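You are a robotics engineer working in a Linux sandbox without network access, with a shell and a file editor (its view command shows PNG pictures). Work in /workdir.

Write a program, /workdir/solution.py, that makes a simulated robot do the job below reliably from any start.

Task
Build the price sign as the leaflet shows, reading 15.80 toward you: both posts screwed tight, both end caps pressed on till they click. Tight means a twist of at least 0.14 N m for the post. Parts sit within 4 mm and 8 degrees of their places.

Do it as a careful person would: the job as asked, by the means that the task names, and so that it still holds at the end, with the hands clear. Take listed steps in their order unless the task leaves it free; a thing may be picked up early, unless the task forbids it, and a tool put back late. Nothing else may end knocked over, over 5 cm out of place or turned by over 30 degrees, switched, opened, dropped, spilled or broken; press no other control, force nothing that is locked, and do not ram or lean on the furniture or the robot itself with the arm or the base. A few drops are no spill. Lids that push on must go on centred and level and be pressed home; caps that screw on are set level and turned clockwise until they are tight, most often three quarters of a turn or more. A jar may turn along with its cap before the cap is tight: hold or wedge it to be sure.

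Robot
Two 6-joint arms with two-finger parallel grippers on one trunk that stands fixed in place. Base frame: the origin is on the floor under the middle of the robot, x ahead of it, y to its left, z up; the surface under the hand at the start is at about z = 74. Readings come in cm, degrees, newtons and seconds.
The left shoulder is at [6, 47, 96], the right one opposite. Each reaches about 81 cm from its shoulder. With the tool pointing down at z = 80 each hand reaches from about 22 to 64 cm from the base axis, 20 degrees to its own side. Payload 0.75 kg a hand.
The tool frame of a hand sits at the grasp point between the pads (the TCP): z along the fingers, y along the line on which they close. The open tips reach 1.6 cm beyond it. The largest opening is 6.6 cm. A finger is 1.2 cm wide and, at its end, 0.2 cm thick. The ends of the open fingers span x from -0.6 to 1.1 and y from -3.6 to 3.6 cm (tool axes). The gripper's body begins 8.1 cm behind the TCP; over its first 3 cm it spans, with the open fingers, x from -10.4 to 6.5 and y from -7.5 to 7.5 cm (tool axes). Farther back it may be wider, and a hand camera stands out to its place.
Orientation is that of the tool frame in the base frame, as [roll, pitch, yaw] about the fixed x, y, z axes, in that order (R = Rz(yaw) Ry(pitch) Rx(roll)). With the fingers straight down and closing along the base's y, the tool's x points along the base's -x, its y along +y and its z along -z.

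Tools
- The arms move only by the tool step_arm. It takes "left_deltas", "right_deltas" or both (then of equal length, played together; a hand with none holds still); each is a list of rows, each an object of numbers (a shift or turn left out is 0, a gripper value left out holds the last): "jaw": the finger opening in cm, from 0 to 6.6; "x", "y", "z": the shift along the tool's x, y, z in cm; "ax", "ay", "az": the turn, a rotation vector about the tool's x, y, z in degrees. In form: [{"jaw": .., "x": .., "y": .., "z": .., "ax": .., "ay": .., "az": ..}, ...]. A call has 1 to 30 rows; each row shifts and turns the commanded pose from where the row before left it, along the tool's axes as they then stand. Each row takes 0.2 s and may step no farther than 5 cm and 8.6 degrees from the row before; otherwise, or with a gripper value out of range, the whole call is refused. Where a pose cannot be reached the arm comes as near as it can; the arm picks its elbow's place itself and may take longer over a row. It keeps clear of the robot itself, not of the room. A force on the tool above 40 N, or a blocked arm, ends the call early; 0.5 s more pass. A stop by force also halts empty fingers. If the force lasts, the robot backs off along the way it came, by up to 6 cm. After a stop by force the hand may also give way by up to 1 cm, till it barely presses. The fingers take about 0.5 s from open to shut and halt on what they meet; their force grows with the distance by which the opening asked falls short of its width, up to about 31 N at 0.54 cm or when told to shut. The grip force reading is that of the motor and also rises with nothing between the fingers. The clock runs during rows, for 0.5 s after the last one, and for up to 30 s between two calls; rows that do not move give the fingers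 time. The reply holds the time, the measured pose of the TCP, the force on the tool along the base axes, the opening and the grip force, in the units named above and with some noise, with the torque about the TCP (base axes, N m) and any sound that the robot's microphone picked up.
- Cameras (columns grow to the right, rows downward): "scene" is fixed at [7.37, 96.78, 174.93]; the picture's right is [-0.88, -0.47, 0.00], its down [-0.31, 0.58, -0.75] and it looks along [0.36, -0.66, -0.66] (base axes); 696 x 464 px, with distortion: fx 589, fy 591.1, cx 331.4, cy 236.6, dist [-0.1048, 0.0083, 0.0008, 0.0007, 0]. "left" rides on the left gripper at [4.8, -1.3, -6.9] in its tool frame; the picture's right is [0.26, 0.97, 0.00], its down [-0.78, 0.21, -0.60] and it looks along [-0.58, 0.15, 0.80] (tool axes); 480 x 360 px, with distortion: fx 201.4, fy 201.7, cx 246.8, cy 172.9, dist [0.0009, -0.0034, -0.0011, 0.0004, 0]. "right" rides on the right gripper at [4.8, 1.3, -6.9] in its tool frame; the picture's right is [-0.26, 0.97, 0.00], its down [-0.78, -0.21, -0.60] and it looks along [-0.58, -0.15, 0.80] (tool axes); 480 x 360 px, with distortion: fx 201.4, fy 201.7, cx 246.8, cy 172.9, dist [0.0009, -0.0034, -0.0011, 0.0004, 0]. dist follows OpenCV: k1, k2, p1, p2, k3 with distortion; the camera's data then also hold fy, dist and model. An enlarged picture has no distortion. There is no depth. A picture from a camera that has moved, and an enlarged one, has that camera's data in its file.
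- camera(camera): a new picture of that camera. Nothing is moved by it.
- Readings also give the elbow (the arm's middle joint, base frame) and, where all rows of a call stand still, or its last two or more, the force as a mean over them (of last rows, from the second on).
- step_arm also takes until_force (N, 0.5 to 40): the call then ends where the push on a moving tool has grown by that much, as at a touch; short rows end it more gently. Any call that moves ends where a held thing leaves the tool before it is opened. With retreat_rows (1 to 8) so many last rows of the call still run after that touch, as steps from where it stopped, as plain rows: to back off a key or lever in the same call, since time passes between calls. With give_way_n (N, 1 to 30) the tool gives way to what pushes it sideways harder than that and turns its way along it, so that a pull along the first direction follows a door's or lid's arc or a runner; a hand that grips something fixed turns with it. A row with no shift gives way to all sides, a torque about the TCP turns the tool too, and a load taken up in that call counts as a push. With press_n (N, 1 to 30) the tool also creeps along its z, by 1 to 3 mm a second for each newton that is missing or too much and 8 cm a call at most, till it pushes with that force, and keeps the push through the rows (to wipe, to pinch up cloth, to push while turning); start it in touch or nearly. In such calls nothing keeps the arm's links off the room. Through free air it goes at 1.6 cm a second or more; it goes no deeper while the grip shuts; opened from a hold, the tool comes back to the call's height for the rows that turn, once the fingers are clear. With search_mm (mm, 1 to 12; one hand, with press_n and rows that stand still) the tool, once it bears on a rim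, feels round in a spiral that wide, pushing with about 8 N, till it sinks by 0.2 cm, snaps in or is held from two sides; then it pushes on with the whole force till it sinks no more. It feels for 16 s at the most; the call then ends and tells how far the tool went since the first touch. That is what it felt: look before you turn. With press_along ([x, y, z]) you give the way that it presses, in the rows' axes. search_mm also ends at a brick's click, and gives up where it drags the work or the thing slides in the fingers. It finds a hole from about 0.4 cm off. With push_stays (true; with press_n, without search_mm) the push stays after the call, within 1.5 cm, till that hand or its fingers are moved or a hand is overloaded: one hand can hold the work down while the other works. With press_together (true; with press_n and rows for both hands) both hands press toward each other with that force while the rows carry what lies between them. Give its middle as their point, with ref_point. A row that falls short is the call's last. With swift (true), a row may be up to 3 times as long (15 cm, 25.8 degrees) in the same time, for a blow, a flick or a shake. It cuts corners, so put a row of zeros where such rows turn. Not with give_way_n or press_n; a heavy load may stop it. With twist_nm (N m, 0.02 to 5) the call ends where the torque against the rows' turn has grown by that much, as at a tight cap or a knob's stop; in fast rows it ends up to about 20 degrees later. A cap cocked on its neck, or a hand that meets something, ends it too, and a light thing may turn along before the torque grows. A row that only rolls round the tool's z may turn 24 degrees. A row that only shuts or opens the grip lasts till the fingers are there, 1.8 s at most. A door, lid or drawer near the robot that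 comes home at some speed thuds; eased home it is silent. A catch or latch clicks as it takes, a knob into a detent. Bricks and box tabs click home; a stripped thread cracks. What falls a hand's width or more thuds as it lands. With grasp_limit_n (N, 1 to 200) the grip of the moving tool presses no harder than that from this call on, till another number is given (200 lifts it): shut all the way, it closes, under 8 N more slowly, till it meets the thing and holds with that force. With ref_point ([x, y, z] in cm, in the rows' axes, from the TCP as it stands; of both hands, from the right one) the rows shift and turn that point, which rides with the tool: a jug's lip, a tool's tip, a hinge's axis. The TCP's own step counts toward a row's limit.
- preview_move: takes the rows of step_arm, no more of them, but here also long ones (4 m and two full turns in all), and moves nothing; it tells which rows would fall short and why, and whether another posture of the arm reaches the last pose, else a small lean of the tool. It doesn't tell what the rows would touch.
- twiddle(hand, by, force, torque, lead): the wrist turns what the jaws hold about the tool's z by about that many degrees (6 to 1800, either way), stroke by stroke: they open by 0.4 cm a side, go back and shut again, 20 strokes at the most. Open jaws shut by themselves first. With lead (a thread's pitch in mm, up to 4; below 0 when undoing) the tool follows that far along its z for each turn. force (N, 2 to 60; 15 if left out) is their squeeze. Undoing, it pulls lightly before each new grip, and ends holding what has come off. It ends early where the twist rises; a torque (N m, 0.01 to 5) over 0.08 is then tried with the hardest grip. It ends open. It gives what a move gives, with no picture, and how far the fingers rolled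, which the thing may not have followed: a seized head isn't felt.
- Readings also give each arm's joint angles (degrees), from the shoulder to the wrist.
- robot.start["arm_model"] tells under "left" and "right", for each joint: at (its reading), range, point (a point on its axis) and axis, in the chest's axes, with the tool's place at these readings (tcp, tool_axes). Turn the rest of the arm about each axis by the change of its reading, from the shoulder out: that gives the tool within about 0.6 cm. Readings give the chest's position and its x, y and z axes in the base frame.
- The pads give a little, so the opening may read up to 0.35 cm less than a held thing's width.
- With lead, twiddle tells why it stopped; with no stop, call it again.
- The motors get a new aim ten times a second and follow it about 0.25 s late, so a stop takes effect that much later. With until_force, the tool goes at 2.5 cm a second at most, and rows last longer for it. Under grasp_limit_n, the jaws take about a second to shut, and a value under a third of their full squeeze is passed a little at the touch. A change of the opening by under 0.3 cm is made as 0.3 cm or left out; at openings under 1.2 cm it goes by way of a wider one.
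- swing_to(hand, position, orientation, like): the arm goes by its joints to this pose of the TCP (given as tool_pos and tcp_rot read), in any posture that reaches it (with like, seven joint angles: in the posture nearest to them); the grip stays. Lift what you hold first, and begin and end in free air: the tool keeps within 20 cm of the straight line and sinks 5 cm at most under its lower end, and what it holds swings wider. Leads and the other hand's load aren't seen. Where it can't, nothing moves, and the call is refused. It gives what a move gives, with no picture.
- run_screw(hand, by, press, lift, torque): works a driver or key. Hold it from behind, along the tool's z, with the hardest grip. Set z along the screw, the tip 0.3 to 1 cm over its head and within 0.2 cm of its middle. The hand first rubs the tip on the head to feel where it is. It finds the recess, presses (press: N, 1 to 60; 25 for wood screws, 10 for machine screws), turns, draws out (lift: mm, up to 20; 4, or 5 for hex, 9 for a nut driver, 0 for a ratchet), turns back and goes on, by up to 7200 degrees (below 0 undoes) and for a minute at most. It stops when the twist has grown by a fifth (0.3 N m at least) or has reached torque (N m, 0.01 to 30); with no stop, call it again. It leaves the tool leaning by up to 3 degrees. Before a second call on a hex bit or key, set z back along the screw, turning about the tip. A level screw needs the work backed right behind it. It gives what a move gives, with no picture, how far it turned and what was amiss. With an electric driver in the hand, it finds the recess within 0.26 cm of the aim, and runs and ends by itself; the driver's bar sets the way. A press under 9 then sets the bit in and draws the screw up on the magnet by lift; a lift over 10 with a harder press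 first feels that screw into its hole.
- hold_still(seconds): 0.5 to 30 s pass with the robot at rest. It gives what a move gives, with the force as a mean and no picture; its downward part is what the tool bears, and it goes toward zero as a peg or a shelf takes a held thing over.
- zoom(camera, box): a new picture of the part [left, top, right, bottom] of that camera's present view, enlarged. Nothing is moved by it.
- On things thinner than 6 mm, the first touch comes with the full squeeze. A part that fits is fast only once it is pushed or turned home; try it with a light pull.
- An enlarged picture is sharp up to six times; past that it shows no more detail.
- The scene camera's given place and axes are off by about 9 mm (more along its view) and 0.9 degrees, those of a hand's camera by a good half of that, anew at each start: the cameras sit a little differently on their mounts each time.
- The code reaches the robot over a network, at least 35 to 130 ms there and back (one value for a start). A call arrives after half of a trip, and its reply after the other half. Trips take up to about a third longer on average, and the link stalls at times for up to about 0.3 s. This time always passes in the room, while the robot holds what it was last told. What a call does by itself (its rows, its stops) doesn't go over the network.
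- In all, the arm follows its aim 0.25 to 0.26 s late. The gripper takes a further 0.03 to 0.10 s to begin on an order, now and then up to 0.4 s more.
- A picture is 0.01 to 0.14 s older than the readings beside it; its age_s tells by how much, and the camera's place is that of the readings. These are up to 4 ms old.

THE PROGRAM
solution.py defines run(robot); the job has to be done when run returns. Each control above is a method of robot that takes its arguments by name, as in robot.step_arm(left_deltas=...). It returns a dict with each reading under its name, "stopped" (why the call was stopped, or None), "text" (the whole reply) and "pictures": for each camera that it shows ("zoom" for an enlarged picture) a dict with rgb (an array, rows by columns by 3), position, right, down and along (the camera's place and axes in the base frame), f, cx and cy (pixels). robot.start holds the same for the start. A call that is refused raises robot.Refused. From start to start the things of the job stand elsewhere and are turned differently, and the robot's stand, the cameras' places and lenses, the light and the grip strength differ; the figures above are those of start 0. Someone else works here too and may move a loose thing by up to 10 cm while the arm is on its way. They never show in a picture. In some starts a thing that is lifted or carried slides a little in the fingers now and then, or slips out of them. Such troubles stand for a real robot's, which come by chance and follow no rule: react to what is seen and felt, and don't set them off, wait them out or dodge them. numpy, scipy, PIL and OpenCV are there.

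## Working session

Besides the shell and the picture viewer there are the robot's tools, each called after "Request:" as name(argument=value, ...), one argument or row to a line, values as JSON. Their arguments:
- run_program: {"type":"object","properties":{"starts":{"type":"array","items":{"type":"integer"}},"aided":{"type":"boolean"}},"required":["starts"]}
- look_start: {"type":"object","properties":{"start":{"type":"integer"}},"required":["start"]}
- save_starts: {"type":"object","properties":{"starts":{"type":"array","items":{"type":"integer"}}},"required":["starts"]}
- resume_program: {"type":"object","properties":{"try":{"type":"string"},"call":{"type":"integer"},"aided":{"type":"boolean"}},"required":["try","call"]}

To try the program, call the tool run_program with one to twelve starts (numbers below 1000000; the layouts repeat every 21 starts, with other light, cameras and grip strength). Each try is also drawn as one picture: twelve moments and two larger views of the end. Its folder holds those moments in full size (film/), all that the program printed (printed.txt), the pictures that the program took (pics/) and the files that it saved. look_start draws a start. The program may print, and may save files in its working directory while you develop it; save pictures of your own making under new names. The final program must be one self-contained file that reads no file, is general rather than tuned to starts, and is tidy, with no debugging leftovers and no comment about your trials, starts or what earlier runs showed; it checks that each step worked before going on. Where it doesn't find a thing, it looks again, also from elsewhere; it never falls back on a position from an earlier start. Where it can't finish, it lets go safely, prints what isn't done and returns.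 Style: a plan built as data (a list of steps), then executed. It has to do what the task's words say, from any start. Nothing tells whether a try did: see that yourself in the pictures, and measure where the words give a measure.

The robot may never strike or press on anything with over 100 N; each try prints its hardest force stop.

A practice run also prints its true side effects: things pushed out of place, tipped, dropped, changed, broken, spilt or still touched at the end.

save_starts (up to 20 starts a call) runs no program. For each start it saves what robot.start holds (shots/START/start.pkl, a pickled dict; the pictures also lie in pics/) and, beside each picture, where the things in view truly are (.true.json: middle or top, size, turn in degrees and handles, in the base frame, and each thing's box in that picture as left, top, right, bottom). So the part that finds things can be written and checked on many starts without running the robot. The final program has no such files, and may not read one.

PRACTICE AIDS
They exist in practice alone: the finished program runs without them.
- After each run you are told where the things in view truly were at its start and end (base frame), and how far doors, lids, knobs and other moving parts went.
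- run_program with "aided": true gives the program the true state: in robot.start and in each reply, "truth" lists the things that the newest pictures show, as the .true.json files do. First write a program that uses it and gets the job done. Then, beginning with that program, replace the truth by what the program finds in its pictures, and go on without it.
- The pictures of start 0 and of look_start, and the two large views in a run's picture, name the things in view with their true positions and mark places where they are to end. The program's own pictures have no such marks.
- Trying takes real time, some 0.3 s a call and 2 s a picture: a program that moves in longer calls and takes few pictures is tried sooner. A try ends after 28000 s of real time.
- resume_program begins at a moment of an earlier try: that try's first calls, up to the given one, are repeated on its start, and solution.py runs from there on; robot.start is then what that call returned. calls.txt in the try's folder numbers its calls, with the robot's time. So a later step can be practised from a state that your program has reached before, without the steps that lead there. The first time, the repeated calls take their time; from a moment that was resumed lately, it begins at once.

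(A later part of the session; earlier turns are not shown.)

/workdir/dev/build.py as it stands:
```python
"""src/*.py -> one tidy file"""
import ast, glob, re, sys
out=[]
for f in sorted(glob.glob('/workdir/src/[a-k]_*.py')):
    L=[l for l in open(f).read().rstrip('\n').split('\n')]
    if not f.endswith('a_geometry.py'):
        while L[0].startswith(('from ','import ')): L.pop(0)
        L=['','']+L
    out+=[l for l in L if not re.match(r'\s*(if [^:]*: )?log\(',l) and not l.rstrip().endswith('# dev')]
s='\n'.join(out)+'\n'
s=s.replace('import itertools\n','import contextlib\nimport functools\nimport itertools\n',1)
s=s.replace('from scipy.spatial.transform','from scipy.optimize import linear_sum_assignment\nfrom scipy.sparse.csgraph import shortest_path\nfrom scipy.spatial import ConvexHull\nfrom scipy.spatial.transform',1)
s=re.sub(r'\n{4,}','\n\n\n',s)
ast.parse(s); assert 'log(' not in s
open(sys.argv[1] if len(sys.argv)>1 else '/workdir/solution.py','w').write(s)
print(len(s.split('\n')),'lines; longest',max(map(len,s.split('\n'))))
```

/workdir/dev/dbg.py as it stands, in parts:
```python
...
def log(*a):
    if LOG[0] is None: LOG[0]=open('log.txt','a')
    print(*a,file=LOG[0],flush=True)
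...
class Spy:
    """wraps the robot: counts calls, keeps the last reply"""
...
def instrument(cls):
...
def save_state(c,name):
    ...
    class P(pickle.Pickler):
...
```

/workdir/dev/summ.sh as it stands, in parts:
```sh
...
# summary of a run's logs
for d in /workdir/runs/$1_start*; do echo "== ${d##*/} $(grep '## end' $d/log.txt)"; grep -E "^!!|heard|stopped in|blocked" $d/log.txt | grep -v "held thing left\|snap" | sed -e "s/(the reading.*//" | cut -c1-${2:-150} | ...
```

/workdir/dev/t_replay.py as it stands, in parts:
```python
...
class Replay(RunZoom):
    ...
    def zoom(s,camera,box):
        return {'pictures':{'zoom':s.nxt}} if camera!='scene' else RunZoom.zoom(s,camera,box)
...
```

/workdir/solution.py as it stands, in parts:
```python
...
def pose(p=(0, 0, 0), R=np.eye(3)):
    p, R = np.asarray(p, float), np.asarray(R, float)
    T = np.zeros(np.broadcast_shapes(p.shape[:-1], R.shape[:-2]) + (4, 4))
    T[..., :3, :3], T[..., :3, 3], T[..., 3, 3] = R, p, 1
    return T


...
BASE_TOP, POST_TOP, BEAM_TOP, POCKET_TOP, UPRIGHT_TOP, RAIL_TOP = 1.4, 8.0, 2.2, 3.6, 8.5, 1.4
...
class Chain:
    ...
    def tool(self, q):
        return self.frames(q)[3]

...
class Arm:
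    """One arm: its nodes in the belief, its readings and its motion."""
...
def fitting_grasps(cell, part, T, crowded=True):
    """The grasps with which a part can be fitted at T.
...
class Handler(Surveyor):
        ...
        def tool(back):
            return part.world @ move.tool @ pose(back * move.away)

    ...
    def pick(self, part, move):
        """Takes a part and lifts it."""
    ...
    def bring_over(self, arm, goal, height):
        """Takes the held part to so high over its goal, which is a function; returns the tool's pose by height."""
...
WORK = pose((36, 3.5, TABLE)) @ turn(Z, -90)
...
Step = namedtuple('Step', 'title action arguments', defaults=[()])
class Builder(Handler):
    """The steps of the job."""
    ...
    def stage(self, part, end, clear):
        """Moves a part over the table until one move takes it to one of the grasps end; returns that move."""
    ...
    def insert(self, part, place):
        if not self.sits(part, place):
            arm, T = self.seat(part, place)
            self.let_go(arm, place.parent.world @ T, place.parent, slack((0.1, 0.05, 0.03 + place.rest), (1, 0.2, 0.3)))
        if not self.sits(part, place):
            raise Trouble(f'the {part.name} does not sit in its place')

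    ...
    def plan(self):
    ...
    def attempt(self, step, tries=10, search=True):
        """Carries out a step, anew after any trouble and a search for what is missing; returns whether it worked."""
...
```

```bash
cd /workdir && for r in 053_start337 055_start344 056_start392; do echo == $r; awk '/seat the card call/{f=1} f' runs/$r/log.txt | grep -E "ease|jaw|limit|!!" | sed -e 's/(the reading.*//; s/{}.*stopped in/stop/' | cut -c1-110 | head -48; done
```

```text
== 053_start337
   jaw 1.43 0.5 lean 38.11117590026849 skew 24.999999999973404 q [16. 61. 47. 33. 44. 82.] at [ 0.56 -0.16  6.
      ease [-0.14 -0.02  0.02] 1.34 [25.4  7.2 -5.9]
      ease [-0.16 -0.02  0.03] 1.29 [12.7  3.1 -6.5]
      ease [-0.22 -0.02  0.05] 1.29 [-10.7  -2.2  -6.5]
      ease [-0.2  -0.02  0.09] 1.29 [-10.2  -2.7  -6.5]
      ease [0.08 0.23 0.49] 1.43 [22.2  7.2 -5.7]
      ease [-0.2   0.05  0.3 ] 1.29 [ 5.7  3.4 -6.2]
      ease [-0.26  0.01  0.48] 1.23 [-10.1  -2.4  -5.5]
      ease [-0.18  0.02  0.54] 1.23 [12.4  4.2 -5.9]
      ease [-0.13 -0.    0.56] 1.29 [20.   7.4 -6.4]
      ease [-0.23 -0.03  0.56] 1.23 [ 7.   3.7 -9.3]
      ease [-0.22 -0.08  0.58] 1.2 [-2.8  0.8 -6.7]
      ease [-0.21 -0.07  0.7 ] 1.23 [13.   4.5 -7.5]
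      ease [-0.19  0.04  0.76] 1.23 [25.6  6.7 -7.3]
      ease [-0.29  0.11  0.99] 1.2 [28.3  7.3 -7.9]
      ease [-0.44  0.21  1.3 ] 1.09 [26.9  7.  -8. ]
  [1245 step_arm] stop row 1 (right hand): the force on the tool passed its limit at 40 N 
      ease [-0.85  0.61  1.35] 0.84 [-4.  -0.9 -1.4]
  [1247 step_arm] stop row 1 (right hand): the force on the tool passed its limit at 40 N 
      ease [-0.9   0.56  1.39] 0.81 [-7.4 -1.7 -1.5]
  [1249 step_arm] stop row 1 (right hand): the force on the tool passed its limit at 40 N 
      ease [-1.01  0.51  1.49] 0.78 [-4.  -0.6 -1.8]
      ease [-1.09  0.46  1.53] 0.76 [ 33.6  13.9 -13. ]
      ease [-1.15  0.4   1.55] 0.73 [27.  10.  -5.5]
      ease [-1.47  0.37  1.63] 0.59 [17.   7.1 -0.8]
      ease [-1.61  0.33  1.66] 0.56 [-5.3  2.  -3.4]
      ease [-1.63  0.29  1.82] 0.56 [-19.7  -2.9  -2.4]
      ease [-1.44  0.24  1.94] 0.64 [6.9 5.4 0.3]
      ease [-1.62  0.24  1.49] 0.59 [13.3  5.6 -2.4]
      ease [-1.58  0.18  1.47] 0.59 [ 0.5  4.  -2.4]
      ease [-0.7  -0.59  2.33] 0.39 [-12.9  -2.4  -1.2]
      ease [-1.22  0.11  2.15] 0.39 [ 7.   1.4 -4.1]
      ease [-1.35  0.06  2.  ] 0.39 [16.7  4.9 -4.7]
      ease [-1.5   0.23  2.03] 0.39 [ 3.6  1.7 -2.7]
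      ease [-1.39  0.05  1.87] 0.39 [11.3  2.1 -2.8]
      ease [-1.1  -0.01  2.22] 0.39 [-9.  -3.5 -3.1]
      ease [-1.07 -0.02  2.25] 0.39 [11.7  4.4 -4. ]
      ease [-1.52 -0.11  1.72] 0.39 [ 2.5  0.2 -5.7]
      ease [-1.05  0.1   2.43] 0.39 [-4.1 -1.1 -0.9]
      ease [-1.04  0.11  2.45] 0.39 [17.1  4.9 -4.7]
      ease [-1.32 -0.02  2.15] 0.39 [19.4  5.6 -6.1]
      ease [-1.37 -0.01  2.12] 0.39 [16.6  5.6 -2.1]
      ease [-1.52 -0.06  1.81] 0.39 [20.4  5.9 -2.9]
      ease [-1.05 -0.05  2.32] 0.39 [-9.3 -3.9 -2.6]
!! TROUBLE seat the card : the card sticks in its slot
== 055_start344
   jaw 1.4 0.5 lean 38.124587323592394 skew 24.999999999973404 q [ 18.  61.  46.  30.  45. -99.] at [ 0.04 -0.
      ease [0.04 0.17 0.6 ] 1.39 [-20.4  -5.7  -3.2]
      ease [-0.21  0.15  0.29] 1.26 [29.7  8.4 -6. ]
      ease [-0.21  0.13  0.32] 1.24 [-7.1 -1.8 -7.1]
      ease [-0.03  0.19  0.69] 1.3 [-32.4  -9.    4.1]
      ease [-0.24  0.21  0.42] 1.21 [28.6  9.7 -5.6]
      ease [-0.18  0.14  0.66] 1.21 [-11.6  -2.5  -5.6]
      ease [-0.21  0.1   0.72] 1.21 [31.4 11.7 -7.6]
      ease [-0.22 -0.11  0.9 ] 1.19 [30.7 10.  -8.3]
      ease [-0.46  0.1   1.1 ] 1.06 [26.3  7.6 -6.1]
      ease [-0.59  0.42  1.15] 1.03 [25.3  8.7 -7.8]
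  [1183 step_arm] stop row 1 (right hand): the force on the tool passed its limit at 40 N 
      ease [-0.63  0.47  1.26] 0.92 [-3.9 -0.1 -2.5]
  [1185 step_arm] stop row 1 (right hand): the force on the tool passed its limit at 40 N 
      ease [-0.7   0.4   1.31] 0.88 [-15.5  -3.4  -2.5]
  [1187 step_arm] stop row 1 (right hand): the force on the tool passed its limit at 40 N 
      ease [-0.74  0.34  1.38] 0.86 [-0.3  0.4 -1.8]
  [1189 step_arm] stop row 1 (right hand): the force on the tool passed its limit at 40 N 
      ease [-0.79  0.29  1.45] 0.85 [12.1  3.2 -0.4]
  [1191 step_arm] stop row 1 (right hand): the force on the tool passed its limit at 40 N 
      ease [-0.87  0.21  1.51] 0.79 [13.   4.5 -1.5]
  [1193 step_arm] stop row 1 (right hand): the force on the tool passed its limit at 40 N 
      ease [-1.07 -0.08  1.79] 0.74 [-7.1 -2.3  0.7]
      ease [-1.17 -0.05  1.82] 0.72 [ 31.5  10.9 -10.6]
      ease [-1.34 -0.23  2.03] 0.68 [ 19.1   7.1 -12.7]
      ease [-1.47 -0.32  2.13] 0.65 [  8.1   2.3 -13.3]
      ease [-1.5  -0.32  2.16] 0.63 [ 19.5   4.5 -12.4]
      ease [-1.56  0.32  2.58] 0.45 [ 3.4  0.6 -8.1]
      ease [-0.83  0.05  4.28] 0.38 [16.2  4.6 -6.6]
!! TROUBLE seat the card : the card does not go into its place
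== 056_start392
   jaw 1.5 0.5 lean 38.21253426410543 skew 24.999999999973404 q [ 17.  62.  43.  30.  47. -94.] at [ 0.04 -0.2
      ease [-0.21  0.01 -0.01] 1.34 [-1.1  0.4 -0.4]
      ease [-0.18  0.01 -0.  ] 1.34 [16.2  5.1 -1.4]
      ease [-0.15  0.02  0.01] 1.34 [ 6.4  2.6 -0.3]
      ease [-0.1   0.08  0.08] 1.41 [24.   8.3 -2.2]
      ease [-0.09  0.06  0.09] 1.41 [-3.5  1.4 -3.5]
      ease [-0.08  0.05  0.14] 1.41 [ 4.9  3.8 -2.8]
      ease [-0.13  0.07  0.2 ] 1.38 [20.2  7.7 -8.8]
      ease [-0.19  0.06  0.21] 1.34 [-5.2  1.2 -8.5]
      ease [-0.17  0.04  0.26] 1.34 [ 0.6  3.4 -9.7]
      ease [ 0.   -0.01  0.44] 1.44 [22.5  9.1 -9.6]
      ease [ 0.05 -0.04  0.84] 1.44 [31.  11.6 -8.1]
      ease [-0.12  0.04  1.34] 1.34 [31.8  9.9 -7.2]
      ease [-1.35  0.62  1.94] 0.83 [22.9  9.4 -6.2]
      ease [-0.85 -0.27  3.33] 0.42 [27.6  8.5 -6.3]
      ease [-1.22 -0.35  3.72] 0.42 [-4.8 -1.7 -8.5]
```

```bash
cd /workdir && cat > dev/stub_ease.py <<'EOF'
import sys, os; sys.path.insert(0,'/workdir/dev')
from drive import *
def run(robot):
    robot=Spy(robot); instrument(Cell); c=Builder(robot); P=c.plan()
    todo=P[:5]+[s for s in P if s.title in('lay the frame ready','lay the rail ready')][-2:]
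    for step in todo:
        log('##',step.title,robot.n)
        if not c.attempt(step): return
    save_state(c,'ready')
    place=P[-2].arguments[1]; T=WORK@pose((BASE_TOP+POST_TOP)*Z)@place.T
    def truth(tag):
        robot.zoom(camera='right',box=[0,0,480,360]); t=[t for t in robot.truth if t['name']=='offer card']
        a=c.right
        log('   T',tag,'tool',a.tool.at,'jaw',a.jaw,'F',a.force,'q3 %.0f'%a.q[2],'card',*([t[0]['centre'],t[0]['tilt'],t[0]['foot_top_z']] if t else []))
    on,og,osend=Arm.nudge,Arm.grip,Arm.send
    def send(s,*a,**k):
        try: osend(s,*a,**k)
        finally:
            if s.held is c.card: truth('send')
    def grip(s,jaw,**k):
        og(s,jaw,**k)
        if s is c.right and jaw==0: truth('grip %s'%k)
    Arm.send,Arm.grip=send,grip
    def fetch():
        move=c.stage(c.card,fitting_grasps(c,c.card,T),False); c.pick(c.card,move)
        c.bring_over(move.arm,lambda:T@move.spin,2.4)
    log('## card',robot.n)
    log('## result',c.attempt(Step('fetch the card',fetch)),robot.n)
EOF
cp dev/stub_ease.py solution.py
```

```text
(no output)
```

Request:
run_program(
  starts=[1022,337,344,350,377,400],
  aided=true,
)

```text
start 1022: the program ran to its end; ended at 249 s after 216 calls; force stops 7, the hardest at 40 N; side effects: ps card is still touched; picture: runs/058_start1022/film.png
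truly, at the start (base frame, cm): sign frame middle [50.2, -22.9, 79.5], turned 94.0 degrees; figure one tile middle [56.5, 31.9, 77.6], turned -90.0 degrees; figure five tile middle [63.5, 42.7, 77.6], turned -90.0 degrees; point tile middle [56.5, 37.3, 77.6], turned -90.0 degrees; figure eight tile middle [56.5, 48.1, 77.6], turned -90.0 degrees; figure zero tile middle [63.5, 48.1, 77.6], turned -90.0 degrees; top rail middle [61.1, -22.7, 75.4], turned -88.0 degrees; offer card middle [69.0, -20.0, 78.1], turned -90.0 degrees; post middle [38.4, 42.7, 75.2], turned 50.0 degrees; post middle [48.5, 3.0, 75.2], turned 63.0 degrees; end cap middle [47.8, 17.0, 75.1], turned 159.0 degrees; end cap middle [55.8, 18.0, 75.1], turned 27.0 degrees; sign base middle [65.0, 10.0, 75.2], turned -90.0 degrees; figure nine tile middle [63.5, 31.9, 77.6], turned -90.0 degrees; figure three tile middle [56.5, 42.7, 77.6], turned -90.0 degrees
truly, at the end (base frame, cm): sign frame middle [36.1, -33.9, 79.5], turned 88.0 degrees; figure one tile middle [56.5, 31.9, 77.6], turned -90.0 degrees; figure five tile middle [63.5, 42.7, 77.6], turned -90.0 degrees; point tile middle [56.5, 37.3, 77.6], turned -90.0 degrees; figure eight tile middle [56.5, 48.1, 77.6], turned -90.0 degrees; figure zero tile middle [63.5, 48.1, 77.6], turned -90.0 degrees; top rail middle [54.6, -33.9, 75.4], turned -83.0 degrees; offer card middle [36.8, 3.8, 99.0], turned -91.0 degrees; post middle [38.4, 42.7, 75.2], turned 50.0 degrees; post middle [48.5, 3.0, 75.2], turned 63.0 degrees; end cap middle [47.8, 17.0, 75.1], turned 159.0 degrees; end cap middle [55.8, 18.0, 75.1], turned 27.0 degrees; sign base middle [65.0, 10.0, 75.2], turned -90.0 degrees

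start 337: the program ran to its end; ended at 267 s after 209 calls; force stops 3, the hardest at 40 N; side effects: ps card is still touched; picture: runs/058_start337/film.png
truly, at the start (base frame, cm): sign frame middle [48.8, -20.1, 79.5], turned -68.0 degrees; figure one tile middle [56.5, 31.9, 77.6], turned -90.0 degrees; figure five tile middle [63.5, 42.7, 77.6], turned -90.0 degrees; point tile middle [56.5, 37.3, 77.6], turned -90.0 degrees; figure eight tile middle [56.5, 48.1, 77.6], turned -90.0 degrees; figure zero tile middle [63.5, 48.1, 77.6], turned -90.0 degrees; top rail middle [60.2, -21.3, 75.4], turned -85.0 degrees; offer card middle [69.0, -20.0, 78.1], turned -90.0 degrees; post middle [46.2, 44.2, 75.2], turned -129.0 degrees; post middle [50.4, 2.4, 75.2], turned -15.0 degrees; end cap middle [48.1, 21.6, 75.1], turned -46.0 degrees; end cap middle [53.8, 16.1, 75.1], turned 63.0 degrees; sign base middle [65.0, 10.0, 75.2], turned -90.0 degrees; figure nine tile middle [63.5, 31.9, 77.6], turned -90.0 degrees
truly, at the end (base frame, cm): sign frame middle [41.4, -38.0, 79.5], turned -70.0 degrees; figure one tile middle [56.5, 31.9, 77.6], turned -90.0 degrees; figure five tile middle [63.5, 42.7, 77.6], turned -90.0 degrees; point tile middle [56.5, 37.3, 77.6], turned -90.0 degrees; figure eight tile middle [56.5, 48.1, 77.6], turned -90.0 degrees; figure zero tile middle [63.5, 48.1, 77.6], turned -90.0 degrees; top rail middle [53.7, -32.9, 75.4], turned -81.0 degrees; offer card middle [36.0, 4.0, 98.8], turned -89.0 degrees; post middle [46.2, 44.2, 75.2], turned -129.0 degrees; post middle [50.4, 2.4, 75.2], turned -15.0 degrees; end cap middle [48.1, 21.6, 75.1], turned -46.0 degrees; end cap middle [53.8, 16.1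, 75.1], turned 63.0 degrees; sign base middle [65.0, 10.0, 75.2], turned -90.0 degrees

start 344: the program ran to its end; ended at 267 s after 230 calls; force stops 10, the hardest at 40 N; side effects: ps card is still touched; picture: runs/058_start344/film.png
truly, at the start (base frame, cm): sign frame middle [54.6, -23.4, 79.5], turned -84.0 degrees; figure one tile middle [56.5, 31.9, 77.6], turned -90.0 degrees; figure five tile middle [63.5, 42.7, 77.6], turned -90.0 degrees; point tile middle [56.5, 37.3, 77.6], turned -90.0 degrees; figure eight tile middle [56.5, 48.1, 77.6], turned -90.0 degrees; figure zero tile middle [63.5, 48.1, 77.6], turned -90.0 degrees; top rail middle [62.6, -25.1, 75.4], turned -92.0 degrees; offer card middle [69.0, -20.0, 78.1], turned -90.0 degrees; post middle [47.2, 38.6, 75.2], turned -149.0 degrees; post middle [44.4, -11.3, 75.2], turned 47.0 degrees; end cap middle [50.2, 14.1, 75.1], turned 15.0 degrees; end cap middle [56.6, 4.3, 75.1], turned -163.0 degrees
truly, at the end (base frame, cm): sign frame middle [33.8, -37.1, 79.5], turned -75.0 degrees; figure one tile middle [56.5, 31.9, 77.6], turned -90.0 degrees; figure five tile middle [63.5, 42.7, 77.6], turned -90.0 degrees; point tile middle [56.5, 37.3, 77.6], turned -90.0 degrees; figure eight tile middle [56.5, 48.1, 77.6], turned -90.0 degrees; figure zero tile middle [63.5, 48.1, 77.6], turned -90.0 degrees; top rail middle [62.6, -25.1, 75.4], turned -92.0 degrees; offer card middle [35.8, 3.4, 98.9], turned -91.0 degrees; post middle [47.2, 38.6, 75.2], turned -149.0 degrees; post middle [44.4, -11.3, 75.2], turned 47.0 degrees; end cap middle [50.2, 14.1, 75.1], turned 15.0 degrees; end cap middle [56.6, 4.3, 75.1], turned -163.0 degrees; sign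 base middle [65.0, 10.0, 75.2], turned -90.0 degrees

start 350: the program ran to its end; ended at 255 s after 204 calls; force stops 3, the hardest at 40 N; side effects: ps card is still touched; picture: runs/058_start350/film.png
truly, at the start (base frame, cm): sign frame middle [50.2, -22.9, 79.5], turned 94.0 degrees; figure one tile middle [56.5, 31.9, 77.6], turned -90.0 degrees; figure five tile middle [63.5, 42.7, 77.6], turned -90.0 degrees; point tile middle [56.5, 37.3, 77.6], turned -90.0 degrees; figure eight tile middle [56.5, 48.1, 77.6], turned -90.0 degrees; figure zero tile middle [63.5, 48.1, 77.6], turned -90.0 degrees; top rail middle [61.1, -22.7, 75.4], turned -88.0 degrees; offer card middle [69.0, -20.0, 78.1], turned -90.0 degrees; post middle [38.4, 42.7, 75.2], turned 50.0 degrees; post middle [48.5, 3.0, 75.2], turned 64.0 degrees; end cap middle [47.8, 17.0, 75.1], turned 159.0 degrees; end cap middle [55.8, 18.0, 75.1], turned 27.0 degrees; sign base middle [65.0, 10.0, 75.2], turned -90.0 degrees; figure nine tile middle [63.5, 31.9, 77.6], turned -90.0 degrees
truly, at the end (base frame, cm): sign frame middle [31.8, -35.8, 79.5], turned -88.0 degrees; figure one tile middle [56.5, 31.9, 77.6], turned -90.0 degrees; figure five tile middle [63.5, 42.7, 77.6], turned -90.0 degrees; point tile middle [56.5, 37.3, 77.6], turned -90.0 degrees; figure eight tile middle [56.5, 48.1, 77.6], turned -90.0 degrees; figure zero tile middle [63.5, 48.1, 77.6], turned -90.0 degrees; top rail middle [49.1, -36.2, 75.4], turned -93.0 degrees; offer card middle [36.1, 3.6, 99.2], turned -90.0 degrees; post middle [38.4, 42.7, 75.2], turned 50.0 degrees; post middle [48.5, 3.0, 75.2], turned 64.0 degrees; end cap middle [47.8, 17.0, 75.1],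 turned 159.0 degrees; end cap middle [55.8, 18.0, 75.1], turned 27.0 degrees; sign base middle [65.0, 10.0, 75.2], turned -90.0 degrees

start 377: the program ran to its end; ended at 251 s after 199 calls; force stops 0; side effects: ps card is still touched; picture: runs/058_start377/film.png
truly, at the start (base frame, cm): sign frame middle [34.9, -7.6, 79.5], turned -91.0 degrees; figure one tile middle [56.5, 31.9, 77.6], turned -90.0 degrees; figure five tile middle [63.5, 42.7, 77.6], turned -90.0 degrees; point tile middle [56.5, 37.3, 77.6], turned -90.0 degrees; figure eight tile middle [56.5, 48.1, 77.6], turned -90.0 degrees; figure zero tile middle [63.5, 48.1, 77.6], turned -90.0 degrees; top rail middle [46.1, -17.8, 75.4], turned 100.0 degrees; offer card middle [69.0, -20.0, 78.1], turned -90.0 degrees; post middle [45.4, 21.4, 75.2], turned -1.0 degrees; post middle [50.0, 5.2, 75.2], turned -130.0 degrees; end cap middle [49.5, 35.1, 75.1], turned 166.0 degrees; end cap middle [51.3, 12.8, 75.1], turned -37.0 degrees; figure three tile middle [56.5, 42.7, 77.6], turned -90.0 degrees; figure nine tile middle [63.5, 31.9, 77.6], turned -90.0 degrees; figure six tile middle [63.5, 37.3, 77.6], turned -90.0 degrees; sign base middle [65.0, 10.0, 75.2], turned -90.0 degrees
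truly, at the end (base frame, cm): sign frame middle [42.3, -42.7, 79.5], turned 140.0 degrees; figure one tile middle [56.5, 31.9, 77.6], turned -90.0 degrees; figure five tile middle [63.5, 42.7, 77.6], turned -90.0 degrees; point tile middle [56.5, 37.3, 77.6], turned -90.0 degrees; figure eight tile middle [56.5, 48.1, 77.6], turned -90.0 degrees; figure zero tile middle [63.5, 48.1, 77.6], turned -90.0 degrees; top rail middle [54.5, -33.0, 75.4], turned -57.0 degrees; offer card middle [36.1, 3.3, 99.9], turned -90.0 degrees; post middle [45.4, 21.4, 75.2], turned -1.0 degrees; post middle [50.0, 5.2, 75.2], turned -130.0 degrees; end cap middle [49.5, 35.1, 75.1], turned 166.0 degrees; end cap middle [51.3, 12.8, 75.1], turned -37.0 degrees; sign base middle [65.0, 10.0, 75.2], turned -90.0 degrees; figure three tile middle [56.5, 42.7, 77.6], turned -90.0 degrees

start 400: the program ran to its end; ended at 352 s after 382 calls; force stops 13, the hardest at 49 N; side effects: ps card is still touched; picture: runs/058_start400/film.png
truly, at the start (base frame, cm): sign frame middle [48.8, -20.1, 79.5], turned -68.0 degrees; figure one tile middle [56.5, 31.9, 77.6], turned -90.0 degrees; figure five tile middle [63.5, 42.7, 77.6], turned -90.0 degrees; point tile middle [56.5, 37.3, 77.6], turned -90.0 degrees; figure eight tile middle [56.5, 48.1, 77.6], turned -90.0 degrees; figure zero tile middle [63.5, 48.1, 77.6], turned -90.0 degrees; top rail middle [60.2, -21.3, 75.4], turned -85.0 degrees; offer card middle [69.0, -20.0, 78.1], turned -90.0 degrees; post middle [46.2, 44.2, 75.2], turned -129.0 degrees; post middle [50.4, 2.4, 75.2], turned -15.0 degrees; end cap middle [48.1, 21.6, 75.1], turned -46.0 degrees; end cap middle [53.8, 16.1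, 75.1], turned 63.0 degrees; sign base middle [65.0, 10.0, 75.2], turned -90.0 degrees
truly, at the end (base frame, cm): sign frame middle [32.9, -35.6, 79.5], turned -90.0 degrees; figure one tile middle [56.5, 31.9, 77.6], turned -90.0 degrees; figure five tile middle [63.5, 42.7, 77.6], turned -90.0 degrees; point tile middle [56.5, 37.3, 77.6], turned -90.0 degrees; figure eight tile middle [56.5, 48.1, 77.6], turned -90.0 degrees; figure zero tile middle [63.5, 48.1, 77.6], turned -90.0 degrees; top rail middle [54.4, -27.1, 75.4], turned -86.0 degrees; offer card middle [36.5, 3.9, 99.1], turned -90.0 degrees; post middle [46.2, 44.2, 75.2], turned -129.0 degrees; post middle [50.4, 2.4, 75.2], turned -15.0 degrees; end cap middle [48.1, 21.6, 75.1], turned -46.0 degrees; end cap middle [53.8, 16.1, 75.1], turned 63.0 degrees; sign base middle [65.0, 10.0, 75.2], turned -90.0 degrees
Trying to lay the frame ready: the right arm was stopped: stopped in row 5 (right hand): the held thing left the tool; the commanded pose is now the measured one
Trying to lay the rail ready: the rail is not where it was
Trying to fetch the card: the right arm was stopped: stopped in row 6 (right hand): the force on the tool passed its limit at 49 N (the readings are from after the stop); the commanded pose is now the measured one
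Trying to fetch the card: the right arm was stopped: stopped in row 4 (right hand): the force on the tool passed its limit at 40 N (the readings are from after the stop); the commanded pose is now the measured one
Trying to fetch the card: the right arm was stopped: stopped in row 4 (right hand): the force on the tool passed its limit at 40 N (the readings are from after the stop); the commanded pose is now the measured one
Trying to fetch the card: the right arm was stopped: stopped in row 4 (right hand): the force on the tool passed its limit at 40 N (the readings are from after the stop); the commanded pose is now the measured one
Trying to fetch the card: the right arm was stopped: stopped in row 3 (right hand): the force on the tool passed its limit at 40 N (the readings are from after the stop); the commanded pose is now the measured one
```

```bash
cd /workdir && for r in 1022 400 344; do echo == $r; awk '/## card/{f=1} f' runs/058_start$r/log.txt | grep -E "   T |jaw .* lean|limit at|!!" | sed -e 's/(the reading.*//; s/.*step_arm.*stopped in.*/ STOP/; s/   T //; s/{.grasp_limit_n.: //; s/  */ /g' | cut -c1-130 | head -60; done
```

```text
== 1022
grip 8} tool [ 68.32 -20.66 80.62] jaw 1.48 F [26.9 7.2 -1.1] q3 44 card [69.0, -20.0, 78.2] 0 [74.4, 81.9]
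 jaw 1.48 0.5 lean 38.281469917674656 skew 24.999999999973404 q [17. 62. 44. 31. 46. 84.] at [ 0.56 -0.16 6.33]
send tool [ 68.19 -20.67 80.68] jaw 1.38 F [19.5 5.9 -1.1] q3 44 card [68.9, -20.0, 78.2] 2 [74.4, 81.9]
send tool [ 68.15 -20.64 80.72] jaw 1.33 F [ 0.5 0.4 -2.4] q3 44 card [68.9, -20.0, 78.2] 2 [74.4, 82.0]
send tool [ 68.19 -20.63 80.76] jaw 1.35 F [24.4 6.8 -1.9] q3 44 card [68.9, -20.0, 78.2] 2 [74.5, 82.0]
send tool [ 68.25 -20.54 80.94] jaw 1.38 F [14.1 4.2 -6.2] q3 44 card [69.0, -19.9, 78.4] 1 [74.6, 82.1]
send tool [ 68.31 -20.57 80.98] jaw 1.43 F [ 6.8 4.3 -8.4] q3 44 card [69.0, -19.9, 78.4] 1 [74.5, 82.2]
send tool [ 68.3 -20.6 81.02] jaw 1.4 F [11.7 4.8 -9.6] q3 44 card [69.0, -20.0, 78.4] 1 [74.6, 82.3]
send tool [ 68.28 -20.68 81.34] jaw 1.38 F [15.7 6.3 -9.7] q3 44 card [69.0, -20.0, 78.6] 1 [74.8, 82.4]
send tool [ 68.2 -20.51 81.84] jaw 1.35 F [30.5 8.7 -7. ] q3 45 card [69.0, -19.8, 79.0] 2 [75.2, 82.9]
 STOP
grip 200} tool [ 67.68 -19.71 81.82] jaw 0.91 F [-13.8 -4.7 -0.2] q3 45 card [68.7, -19.1, 78.6] 6 [74.4, 82.7]
 STOP
send tool [ 67.64 -19.79 81.84] jaw 0.91 F [23.8 5.7 2.5] q3 48 card [68.7, -19.1, 78.6] 6 [74.5, 82.6]
 STOP
send tool [ 67.57 -19.83 81.9 ] jaw 0.91 F [-1.3 -0.3 -2. ] q3 49 card [68.7, -19.1, 78.6] 6 [74.6, 82.6]
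 STOP
send tool [ 67.5 -19.92 81.97] jaw 0.88 F [-2.2 0. -2.3] q3 50 card [68.6, -19.2, 78.7] 7 [74.8, 82.6]
 STOP
send tool [ 67.46 -19.99 82.03] jaw 0.86 F [-0.5 -0.3 -0.4] q3 50 card [68.6, -19.2, 78.8] 7 [74.9, 82.6]
 STOP
send tool [ 67.4 -20.06 82.04] jaw 0.83 F [-1.8 -1.4 -0.2] q3 51 card [68.6, -19.3, 78.8] 8 [75.0, 82.6]
 STOP
send tool [ 67.21 -20.32 82.39] jaw 0.78 F [-14.6 -3.1 0.7] q3 51 card [68.4, -19.4, 79.1] 9 [75.1, 83.1]
send tool [ 67.11 -20.35 82.46] jaw 0.73 F [24.9 9.6 -9.9] q3 51 card [68.4, -19.4, 79.2] 10 [75.1, 83.2]
send tool [ 66.98 -20.66 82.76] jaw 0.7 F [ 26.4 10.3 -11. ] q3 51 card [68.3, -19.6, 79.5] 12 [75.1, 83.9]
send tool [ 66.83 -20.9 83. ] jaw 0.68 F [ 34.5 10.8 -10.6] q3 52 card [68.2, -19.7, 79.7] 13 [75.0, 84.4]
send tool [ 66.79 -20.92 83.04] jaw 0.65 F [ 4.2 0.8 -12.7] q3 52 card [68.1, -19.7, 79.8] 14 [75.1, 84.4]
send tool [ 66.74 -20.91 83.09] jaw 0.65 F [ -5.9 -2.9 -13.4] q3 52 card [68.1, -19.7, 79.8] 15 [75.1, 84.5]
send tool [ 67.38 -20.29 85.07] jaw 0.42 F [ 7.1 1.7 -6.1] q3 51 card [69.3, -19.2, 82.0] 28 [78.0, 85.9]
grip 200} tool [ 67.51 -20.34 85.34] jaw 0.39 F [-1.7 -0.1 -6.8] q3 51 card [69.5, -19.3, 82.2] 28 [78.3, 86.2]
send tool [ 36. 2.74 103.81] jaw 0.39 F [ 6. 8.2 -2.7] q3 52 card [36.6, 3.7, 100.2] 1 [96.3, 104.2]
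send tool [ 36.06 2.79 102.6 ] jaw 0.39 F [16.8 22.9 6.2] q3 55 card [36.8, 3.8, 99.0] 2 [95.0, 103.0]
== 400
grip 8} tool [ 68.4 -21.02 80.59] jaw 1.46 F [-27.4 -7.8 4.6] q3 48 card [69.0, -20.0, 78.2] 0 [74.4, 81.9]
 jaw 1.46 0.5 lean 38.20468256941449 skew 24.999999999973404 q [16. 60. 48. 34. 43. 81.] at [ 0.56 -0.16 6.33]
send tool [ 68.32 -21.03 80.58] jaw 1.4 F [ 6.5 1. -5. ] q3 48 card [69.0, -20.0, 78.2] 1 [74.4, 81.9]
send tool [ 68.29 -21.01 80.59] jaw 1.37 F [ 8.5 1.6 -5.6] q3 48 card [69.0, -20.0, 78.2] 2 [74.4, 81.9]
send tool [ 68.31 -20.82 80.91] jaw 1.37 F [-9.3 -3. -5.6] q3 47 card [69.0, -19.8, 78.4] 1 [74.5, 82.2]
send tool [ 68.32 -20.81 80.92] jaw 1.37 F [28.2 8.2 -6.6] q3 47 card [69.0, -19.8, 78.4] 1 [74.6, 82.2]
send tool [ 68.28 -20.84 80.94] jaw 1.37 F [23.3 7.1 -7.4] q3 48 card [68.9, -19.8, 78.4] 2 [74.6, 82.2]
send tool [ 68.27 -20.93 81.12] jaw 1.37 F [ 9.9 5.4 -8.5] q3 48 card [69.0, -19.9, 78.5] 1 [74.8, 82.3]
send tool [ 68.27 -21.02 81.34] jaw 1.32 F [-3.9 1.1 -8.7] q3 48 card [69.0, -20.0, 78.7] 1 [74.9, 82.5]
send tool [ 68.13 -20.98 81.45] jaw 1.26 F [27.5 7.5 -7.2] q3 49 card [68.9, -19.9, 78.7] 3 [74.9, 82.6]
send tool [ 67.97 -20.9 81.55] jaw 1.15 F [27.7 7.3 -7.6] q3 50 card [68.8, -19.9, 78.8] 4 [74.9, 82.6]
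send tool [ 68.09 -20.84 82.16] jaw 1.29 F [19.9 5.7 -5.7] q3 50 card [69.1, -19.9, 78.2] 1 [74.4, 81.9]
grip 200} tool [ 68.11 -20.81 82.45] jaw 0.78 F [ 8.1 3.1 -4.9] q3 50 card [69.0, -19.9, 78.2] 1 [74.4, 81.9]
 STOP
send tool [ 67.61 -20.81 82.51] jaw 0.7 F [10.2 2.4 -0.7] q3 52 card [68.8, -19.9, 78.2] 4 [74.4, 81.9]
 STOP
send tool [ 67.61 -20.85 82.55] jaw 0.7 F [16.3 4. 0. ] q3 53 card [68.8, -19.9, 78.2] 4 [74.4, 82.0]
 STOP
send tool [ 67.59 -21.03 82.71] jaw 0.7 F [9.7 3.1 0. ] q3 53 card [68.7, -20.0, 78.4] 5 [74.4, 82.4]
 STOP
send tool [ 67.56 -21.17 82.88] jaw 0.67 F [16.4 4.2 -0.6] q3 54 card [68.7, -20.1, 78.5] 5 [74.3, 82.7]
 STOP
send tool [ 67.53 -21.29 82.97] jaw 0.67 F [-14.3 -3.2 -2.2] q3 54 card [68.7, -20.1, 78.6] 6 [74.3, 83.0]
send tool [ 67.48 -21.33 83.04] jaw 0.67 F [ 30. 9.1 -10.7] q3 54 card [68.7, -20.1, 78.7] 6 [74.3, 83.0]
 STOP
send tool [ 67.49 -21.53 83.22] jaw 0.67 F [ 6.7 1.3 -0.6] q3 54 card [68.7, -20.2, 78.8] 7 [74.3, 83.4]
send tool [ 67.44 -21.55 83.26] jaw 0.67 F [ 11.8 4.1 -10.1] q3 54 card [68.7, -20.2, 78.8] 7 [74.3, 83.4]
send tool [ 67.4 -21.59 83.34] jaw 0.67 F [ 12.4 3.4 -12.6] q3 54 card [68.7, -20.3, 78.9] 8 [74.3, 83.5]
send tool [ 67.41 -21.68 83.46] jaw 0.67 F [ 29.1 4.1 -15.1] q3 54 card [68.6, -20.3, 79.0] 8 [74.3, 83.8]
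send tool [ 67.44 -21.74 83.46] jaw 0.64 F [-11.1 -3.1 -1.5] q3 54 card [68.7, -20.4, 79.0] 9 [74.3, 83.8]
send tool [ 67.43 -21.77 83.48] jaw 0.64 F [10.3 1.9 0.7] q3 54 card [68.6, -20.4, 79.1] 9 [74.2, 83.9]
send tool [ 67.43 -21.78 83.47] jaw 0.62 F [24.4 5.1 2. ] q3 54 card [68.6, -20.4, 79.1] 9 [74.2, 83.9]
send tool [ 67.42 -21.77 83.46] jaw 0.62 F [26.6 7. 2.2] q3 54 card [68.6, -20.4, 79.1] 9 [74.3, 83.9]
send tool [ 67.41 -21.78 83.5 ] jaw 0.64 F [-7.1 -2.1 -1.1] q3 54 card [68.6, -20.4, 79.1] 9 [74.3, 83.9]
send tool [ 67.42 -21.78 83.51] jaw 0.64 F [ 1.7 -1.2 -0.3] q3 54 card [68.6, -20.4, 79.1] 9 [74.3, 83.9]
send tool [ 67.42 -21.78 83.51] jaw 0.62 F [ 9.6 2.7 -0.7] q3 54 card [68.6, -20.4, 79.1] 9 [74.3, 83.9]
send tool [ 67.42 -21.78 83.51] jaw 0.62 F [8.7 2. 0.3] q3 54 card [68.6, -20.4, 79.1] 9 [74.3, 83.9]
send tool [ 67.4 -21.77 83.51] jaw 0.62 F [-11.8 -2.6 -1.7] q3 54 card [68.6, -20.4, 79.1] 9 [74.3, 83.9]
send tool [ 67.41 -21.76 83.49] jaw 0.62 F [24.6 5.5 1.7] q3 54 card [68.6, -20.4, 79.1] 9 [74.3, 83.9]
send tool [ 67.38 -21.82 83.55] jaw 0.62 F [ 0.1 0. -2.7] q3 54 card [68.6, -20.4, 79.1] 9 [74.3, 84.0]
send tool [ 67.38 -21.82 83.55] jaw 0.62 F [ 6.1 1.3 -0.3] q3 54 card [68.6, -20.4, 79.1] 9 [74.3, 84.0]
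send tool [ 67.37 -21.83 83.57] jaw 0.62 F [-19.6 -5.3 -2.8] q3 54 card [68.6, -20.4, 79.2] 9 [74.3, 84.0]
send tool [ 67.37 -21.85 83.62] jaw 0.62 F [-7.3 -3.5 -1.8] q3 54 card [68.6, -20.4, 79.2] 9 [74.3, 84.1]
send tool [ 67.38 -21.8 83.64] jaw 0.62 F [-6.9 -3. 0.5] q3 54 card [68.6, -20.4, 79.2] 9 [74.3, 84.1]
grip 200} tool [ 67.38 -21.77 83.66] jaw 0.62 F [ 0.2 -1.3 0. ] q3 54 card [68.6, -20.4, 79.2] 9 [74.3, 84.1]
 STOP
send tool [ 67.36 -22.19 84.12] jaw 0.56 F [-15. -3.6 -2.9] q3 53 card [68.6, -20.6, 79.6] 13 [74.2, 85.0]
!! TROUBLE fetch the card : the right arm was stopped: stopped in row 6 (right hand): the force on the tool passed its limit at 49
grip 200} tool [ 67.36 -22.21 84.17] jaw 0.56 F [-4. -1.6 -1.3] q3 52 card [68.6, -20.5, 79.6] 12 [74.3, 85.0]
 STOP
send tool [ 67.3 -22.38 84.35] jaw 0.53 F [12.3 3.6 0.9] q3 53 card [68.6, -20.6, 79.8] 14 [74.2, 85.3]
!! TROUBLE fetch the card : the right arm was stopped: stopped in row 4 (right hand): the force on the tool passed its limit at 40
grip 200} tool [ 67.29 -22.36 84.33] jaw 0.5 F [ 4.3 1.3 -0.9] q3 53 card [68.6, -20.6, 79.7] 13 [74.3, 85.1]
 STOP
send tool [ 67.22 -22.59 84.55] jaw 0.5 F [-15.5 -5.3 -3.1] q3 53 card [68.6, -20.7, 79.9] 14 [74.2, 85.5]
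!! TROUBLE fetch the card : the right arm was stopped: stopped in row 4 (right hand): the force on the tool passed its limit at 40
grip 200} tool [ 67.21 -22.63 84.6 ] jaw 0.5 F [-13.8 -4.8 -1.9] q3 52 card [68.6, -20.7, 79.9] 15 [74.2, 85.6]
 STOP
send tool [ 67.14 -22.63 84.66] jaw 0.48 F [-5.9 -0.8 -2.5] q3 53 card [68.6, -20.7, 79.9] 15 [74.3, 85.6]
!! TROUBLE fetch the card : the right arm was stopped: stopped in row 4 (right hand): the force on the tool passed its limit at 40
== 344
grip 8} tool [ 69.28 -20.45 80.6 ] jaw 1.46 F [11.2 3. 0.2] q3 46 card [69.0, -20.0, 78.2] 0 [74.4, 81.9]
 jaw 1.46 0.5 lean 38.35277783514831 skew 24.999999999973404 q [17. 62. 46. 30. 45. 81.] at [ 0.56 -0.16 6.33]
send tool [ 69.17 -20.42 80.59] jaw 1.4 F [17.3 5.7 -2. ] q3 46 card [69.0, -20.0, 78.2] 2 [74.4, 81.9]
send tool [ 68.96 -20.41 80.59] jaw 1.24 F [-2.1 -0.3 -1.4] q3 46 card [68.8, -20.0, 78.2] 3 [74.4, 81.9]
send tool [ 69.05 -20.36 80.58] jaw 1.31 F [-11.8 -3.4 5.3] q3 47 card [68.9, -20.0, 78.2] 3 [74.4, 81.9]
send tool [ 69.09 -20.35 80.6 ] jaw 1.33 F [-35.2 -10.3 3.2] q3 46 card [68.9, -20.0, 78.2] 2 [74.4, 81.9]
send tool [ 69.2 -20.33 80.61] jaw 1.39 F [19.9 6.4 -4.7] q3 46 card [69.0, -20.0, 78.2] 1 [74.4, 81.9]
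send tool [ 69.15 -20.34 80.62] jaw 1.39 F [28.7 10.1 -6.4] q3 46 card [68.9, -20.0, 78.2] 2 [74.4, 81.9]
send tool [ 69.12 -20.37 80.62] jaw 1.39 F [-0.4 1.7 -6.4] q3 46 card [68.9, -20.0, 78.2] 2 [74.4, 81.9]
send tool [ 69.1 -20.43 80.71] jaw 1.37 F [ 3.1 2.1 -6.4] q3 46 card [68.9, -20.0, 78.2] 2 [74.4, 82.0]
send tool [ 69.16 -20.49 80.85] jaw 1.37 F [-11.8 -0.9 -6.1] q3 46 card [69.0, -20.1, 78.3] 1 [74.5, 82.1]
send tool [ 69.34 -20.5 81.11] jaw 1.42 F [ 4.8 4.3 -6.1] q3 46 card [69.1, -20.1, 78.5] 1 [74.7, 82.3]
send tool [ 68.88 -20.4 80.8 ] jaw 1.19 F [ 9.2 2.9 -6.3] q3 47 card [68.8, -20.0, 78.2] 4 [74.4, 81.9]
send tool [ 68.94 -20.35 81.05] jaw 1.21 F [-32.2 -9.7 2.9] q3 47 card [68.8, -20.0, 78.3] 3 [74.5, 82.1]
send tool [ 69.04 -20.29 81.05] jaw 1.24 F [-33.6 -9.5 4.1] q3 46 card [68.9, -19.9, 78.3] 2 [74.4, 82.2]
send tool [ 69.47 -20.12 81.85] jaw 1.44 F [-0.9 1.2 -3.1] q3 44 card [69.2, -19.7, 79.0] 3 [75.1, 82.8]
grip 200} tool [ 69.26 -20. 81.87] jaw 1.21 F [-29.3 -6.7 -0.6] q3 44 card [69.1, -19.6, 78.9] 1 [75.0, 82.8]
 STOP
send tool [ 68.65 -19.82 81.4 ] jaw 0.97 F [ 2.2 0.4 -2.6] q3 49 card [68.7, -19.5, 78.3] 5 [74.4, 82.2]
 STOP
send tool [ 68.64 -19.9 81.41] jaw 0.95 F [-12.9 -1.9 -2.8] q3 50 card [68.7, -19.5, 78.3] 5 [74.5, 82.2]
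 STOP
send tool [ 68.62 -19.95 81.44] jaw 0.95 F [ 2. 1.2 -2. ] q3 50 card [68.7, -19.6, 78.4] 5 [74.5, 82.2]
 STOP
send tool [ 68.62 -19.97 81.47] jaw 0.95 F [-0.3 0. -1.7] q3 50 card [68.7, -19.6, 78.4] 5 [74.6, 82.2]
 STOP
send tool [ 68.59 -20.14 81.62] jaw 0.92 F [ 0.9 -0.7 -0.2] q3 50 card [68.7, -19.7, 78.5] 6 [74.6, 82.4]
send tool [ 68.55 -20.21 81.68] jaw 0.92 F [ 28.5 11.4 -11.9] q3 50 card [68.7, -19.7, 78.6] 6 [74.6, 82.6]
 STOP
send tool [ 68.52 -20.61 82.06] jaw 0.88 F [-2.4 0.1 0.1] q3 51 card [68.6, -19.9, 79.0] 7 [74.5, 83.4]
 STOP
send tool [ 68.45 -20.82 82.25] jaw 0.86 F [-2.9 -1.3 -0.1] q3 52 card [68.6, -20.0, 79.2] 9 [74.5, 83.9]
send tool [ 68.41 -20.81 82.27] jaw 0.86 F [34. 10.1 -9.7] q3 52 card [68.6, -20.0, 79.2] 9 [74.5, 83.8]
 STOP
send tool [ 68.41 -20.89 82.38] jaw 0.85 F [-4.3 -1.1 -0.1] q3 52 card [68.6, -20.1, 79.3] 9 [74.5, 84.1]
send tool [ 68.35 -20.88 82.41] jaw 0.85 F [35.1 9.4 -9.8] q3 52 card [68.5, -20.1, 79.3] 10 [74.6, 84.0]
 STOP
send tool [ 68.35 -20.94 82.5 ] jaw 0.83 F [-6.3 -0.8 -1. ] q3 52 card [68.5, -20.1, 79.4] 10 [74.6, 84.2]
send tool [ 68.28 -20.91 82.5 ] jaw 0.83 F [34.2 10.3 -9.3] q3 52 card [68.5, -20.1, 79.4] 10 [74.7, 84.1]
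 STOP
send tool [ 68.23 -20.97 82.57] jaw 0.79 F [-6.6 -2.2 0.1] q3 53 card [68.5, -20.1, 79.5] 11 [74.7, 84.3]
send tool [ 68.17 -20.96 82.61] jaw 0.79 F [18.5 4.4 -9.4] q3 53 card [68.4, -20.1, 79.5] 11 [74.7, 84.2]
send tool [ 68.09 -20.92 82.64] jaw 0.77 F [ 9.4 1. -12.7] q3 53 card [68.4, -20.1, 79.5] 11 [74.8, 84.2]
send tool [ 67.99 -20.98 82.77] jaw 0.74 F [ 11.1 -0.9 -14. ] q3 52 card [68.3, -20.1, 79.6] 12 [74.9, 84.4]
send tool [ 67.95 -20.97 82.79] jaw 0.74 F [27.6 3.5 -9.9] q3 52 card [68.3, -20.1, 79.7] 12 [74.9, 84.4]
send tool [ 67.96 -20.93 82.78] jaw 0.7 F [31.4 3.4 -9.7] q3 52 card [68.3, -20.1, 79.7] 13 [75.0, 84.4]
send tool [ 67.62 -20.06 82.92] jaw 0.63 F [15.1 4.6 -9.5] q3 52 card [68.4, -18.9, 80.2] 25 [76.6, 83.8]
send tool [ 68.18 -20.31 84.32] jaw 0.38 F [18.5 5.4 -5.2] q3 53 card [69.1, -19.6, 81.4] 26 [77.7, 85.0]
grip 200} tool [ 68.19 -20.32 84.35] jaw 0.38 F [18.2 5.4 -6.1] q3 53 card [69.1, -19.7, 81.4] 26 [77.7, 85.0]
send tool [ 36.11 2.73 103.53] jaw 0.38 F [12.2 15.3 0.6] q3 60 card [35.9, 3.5, 100.3] 2 [96.3, 104.3]
send tool [ 36.07 2.6 102.15] jaw 0.38 F [16. 19.6 4.1] q3 63 card [35.8, 3.4, 98.9] 1 [94.9, 102.8]
```

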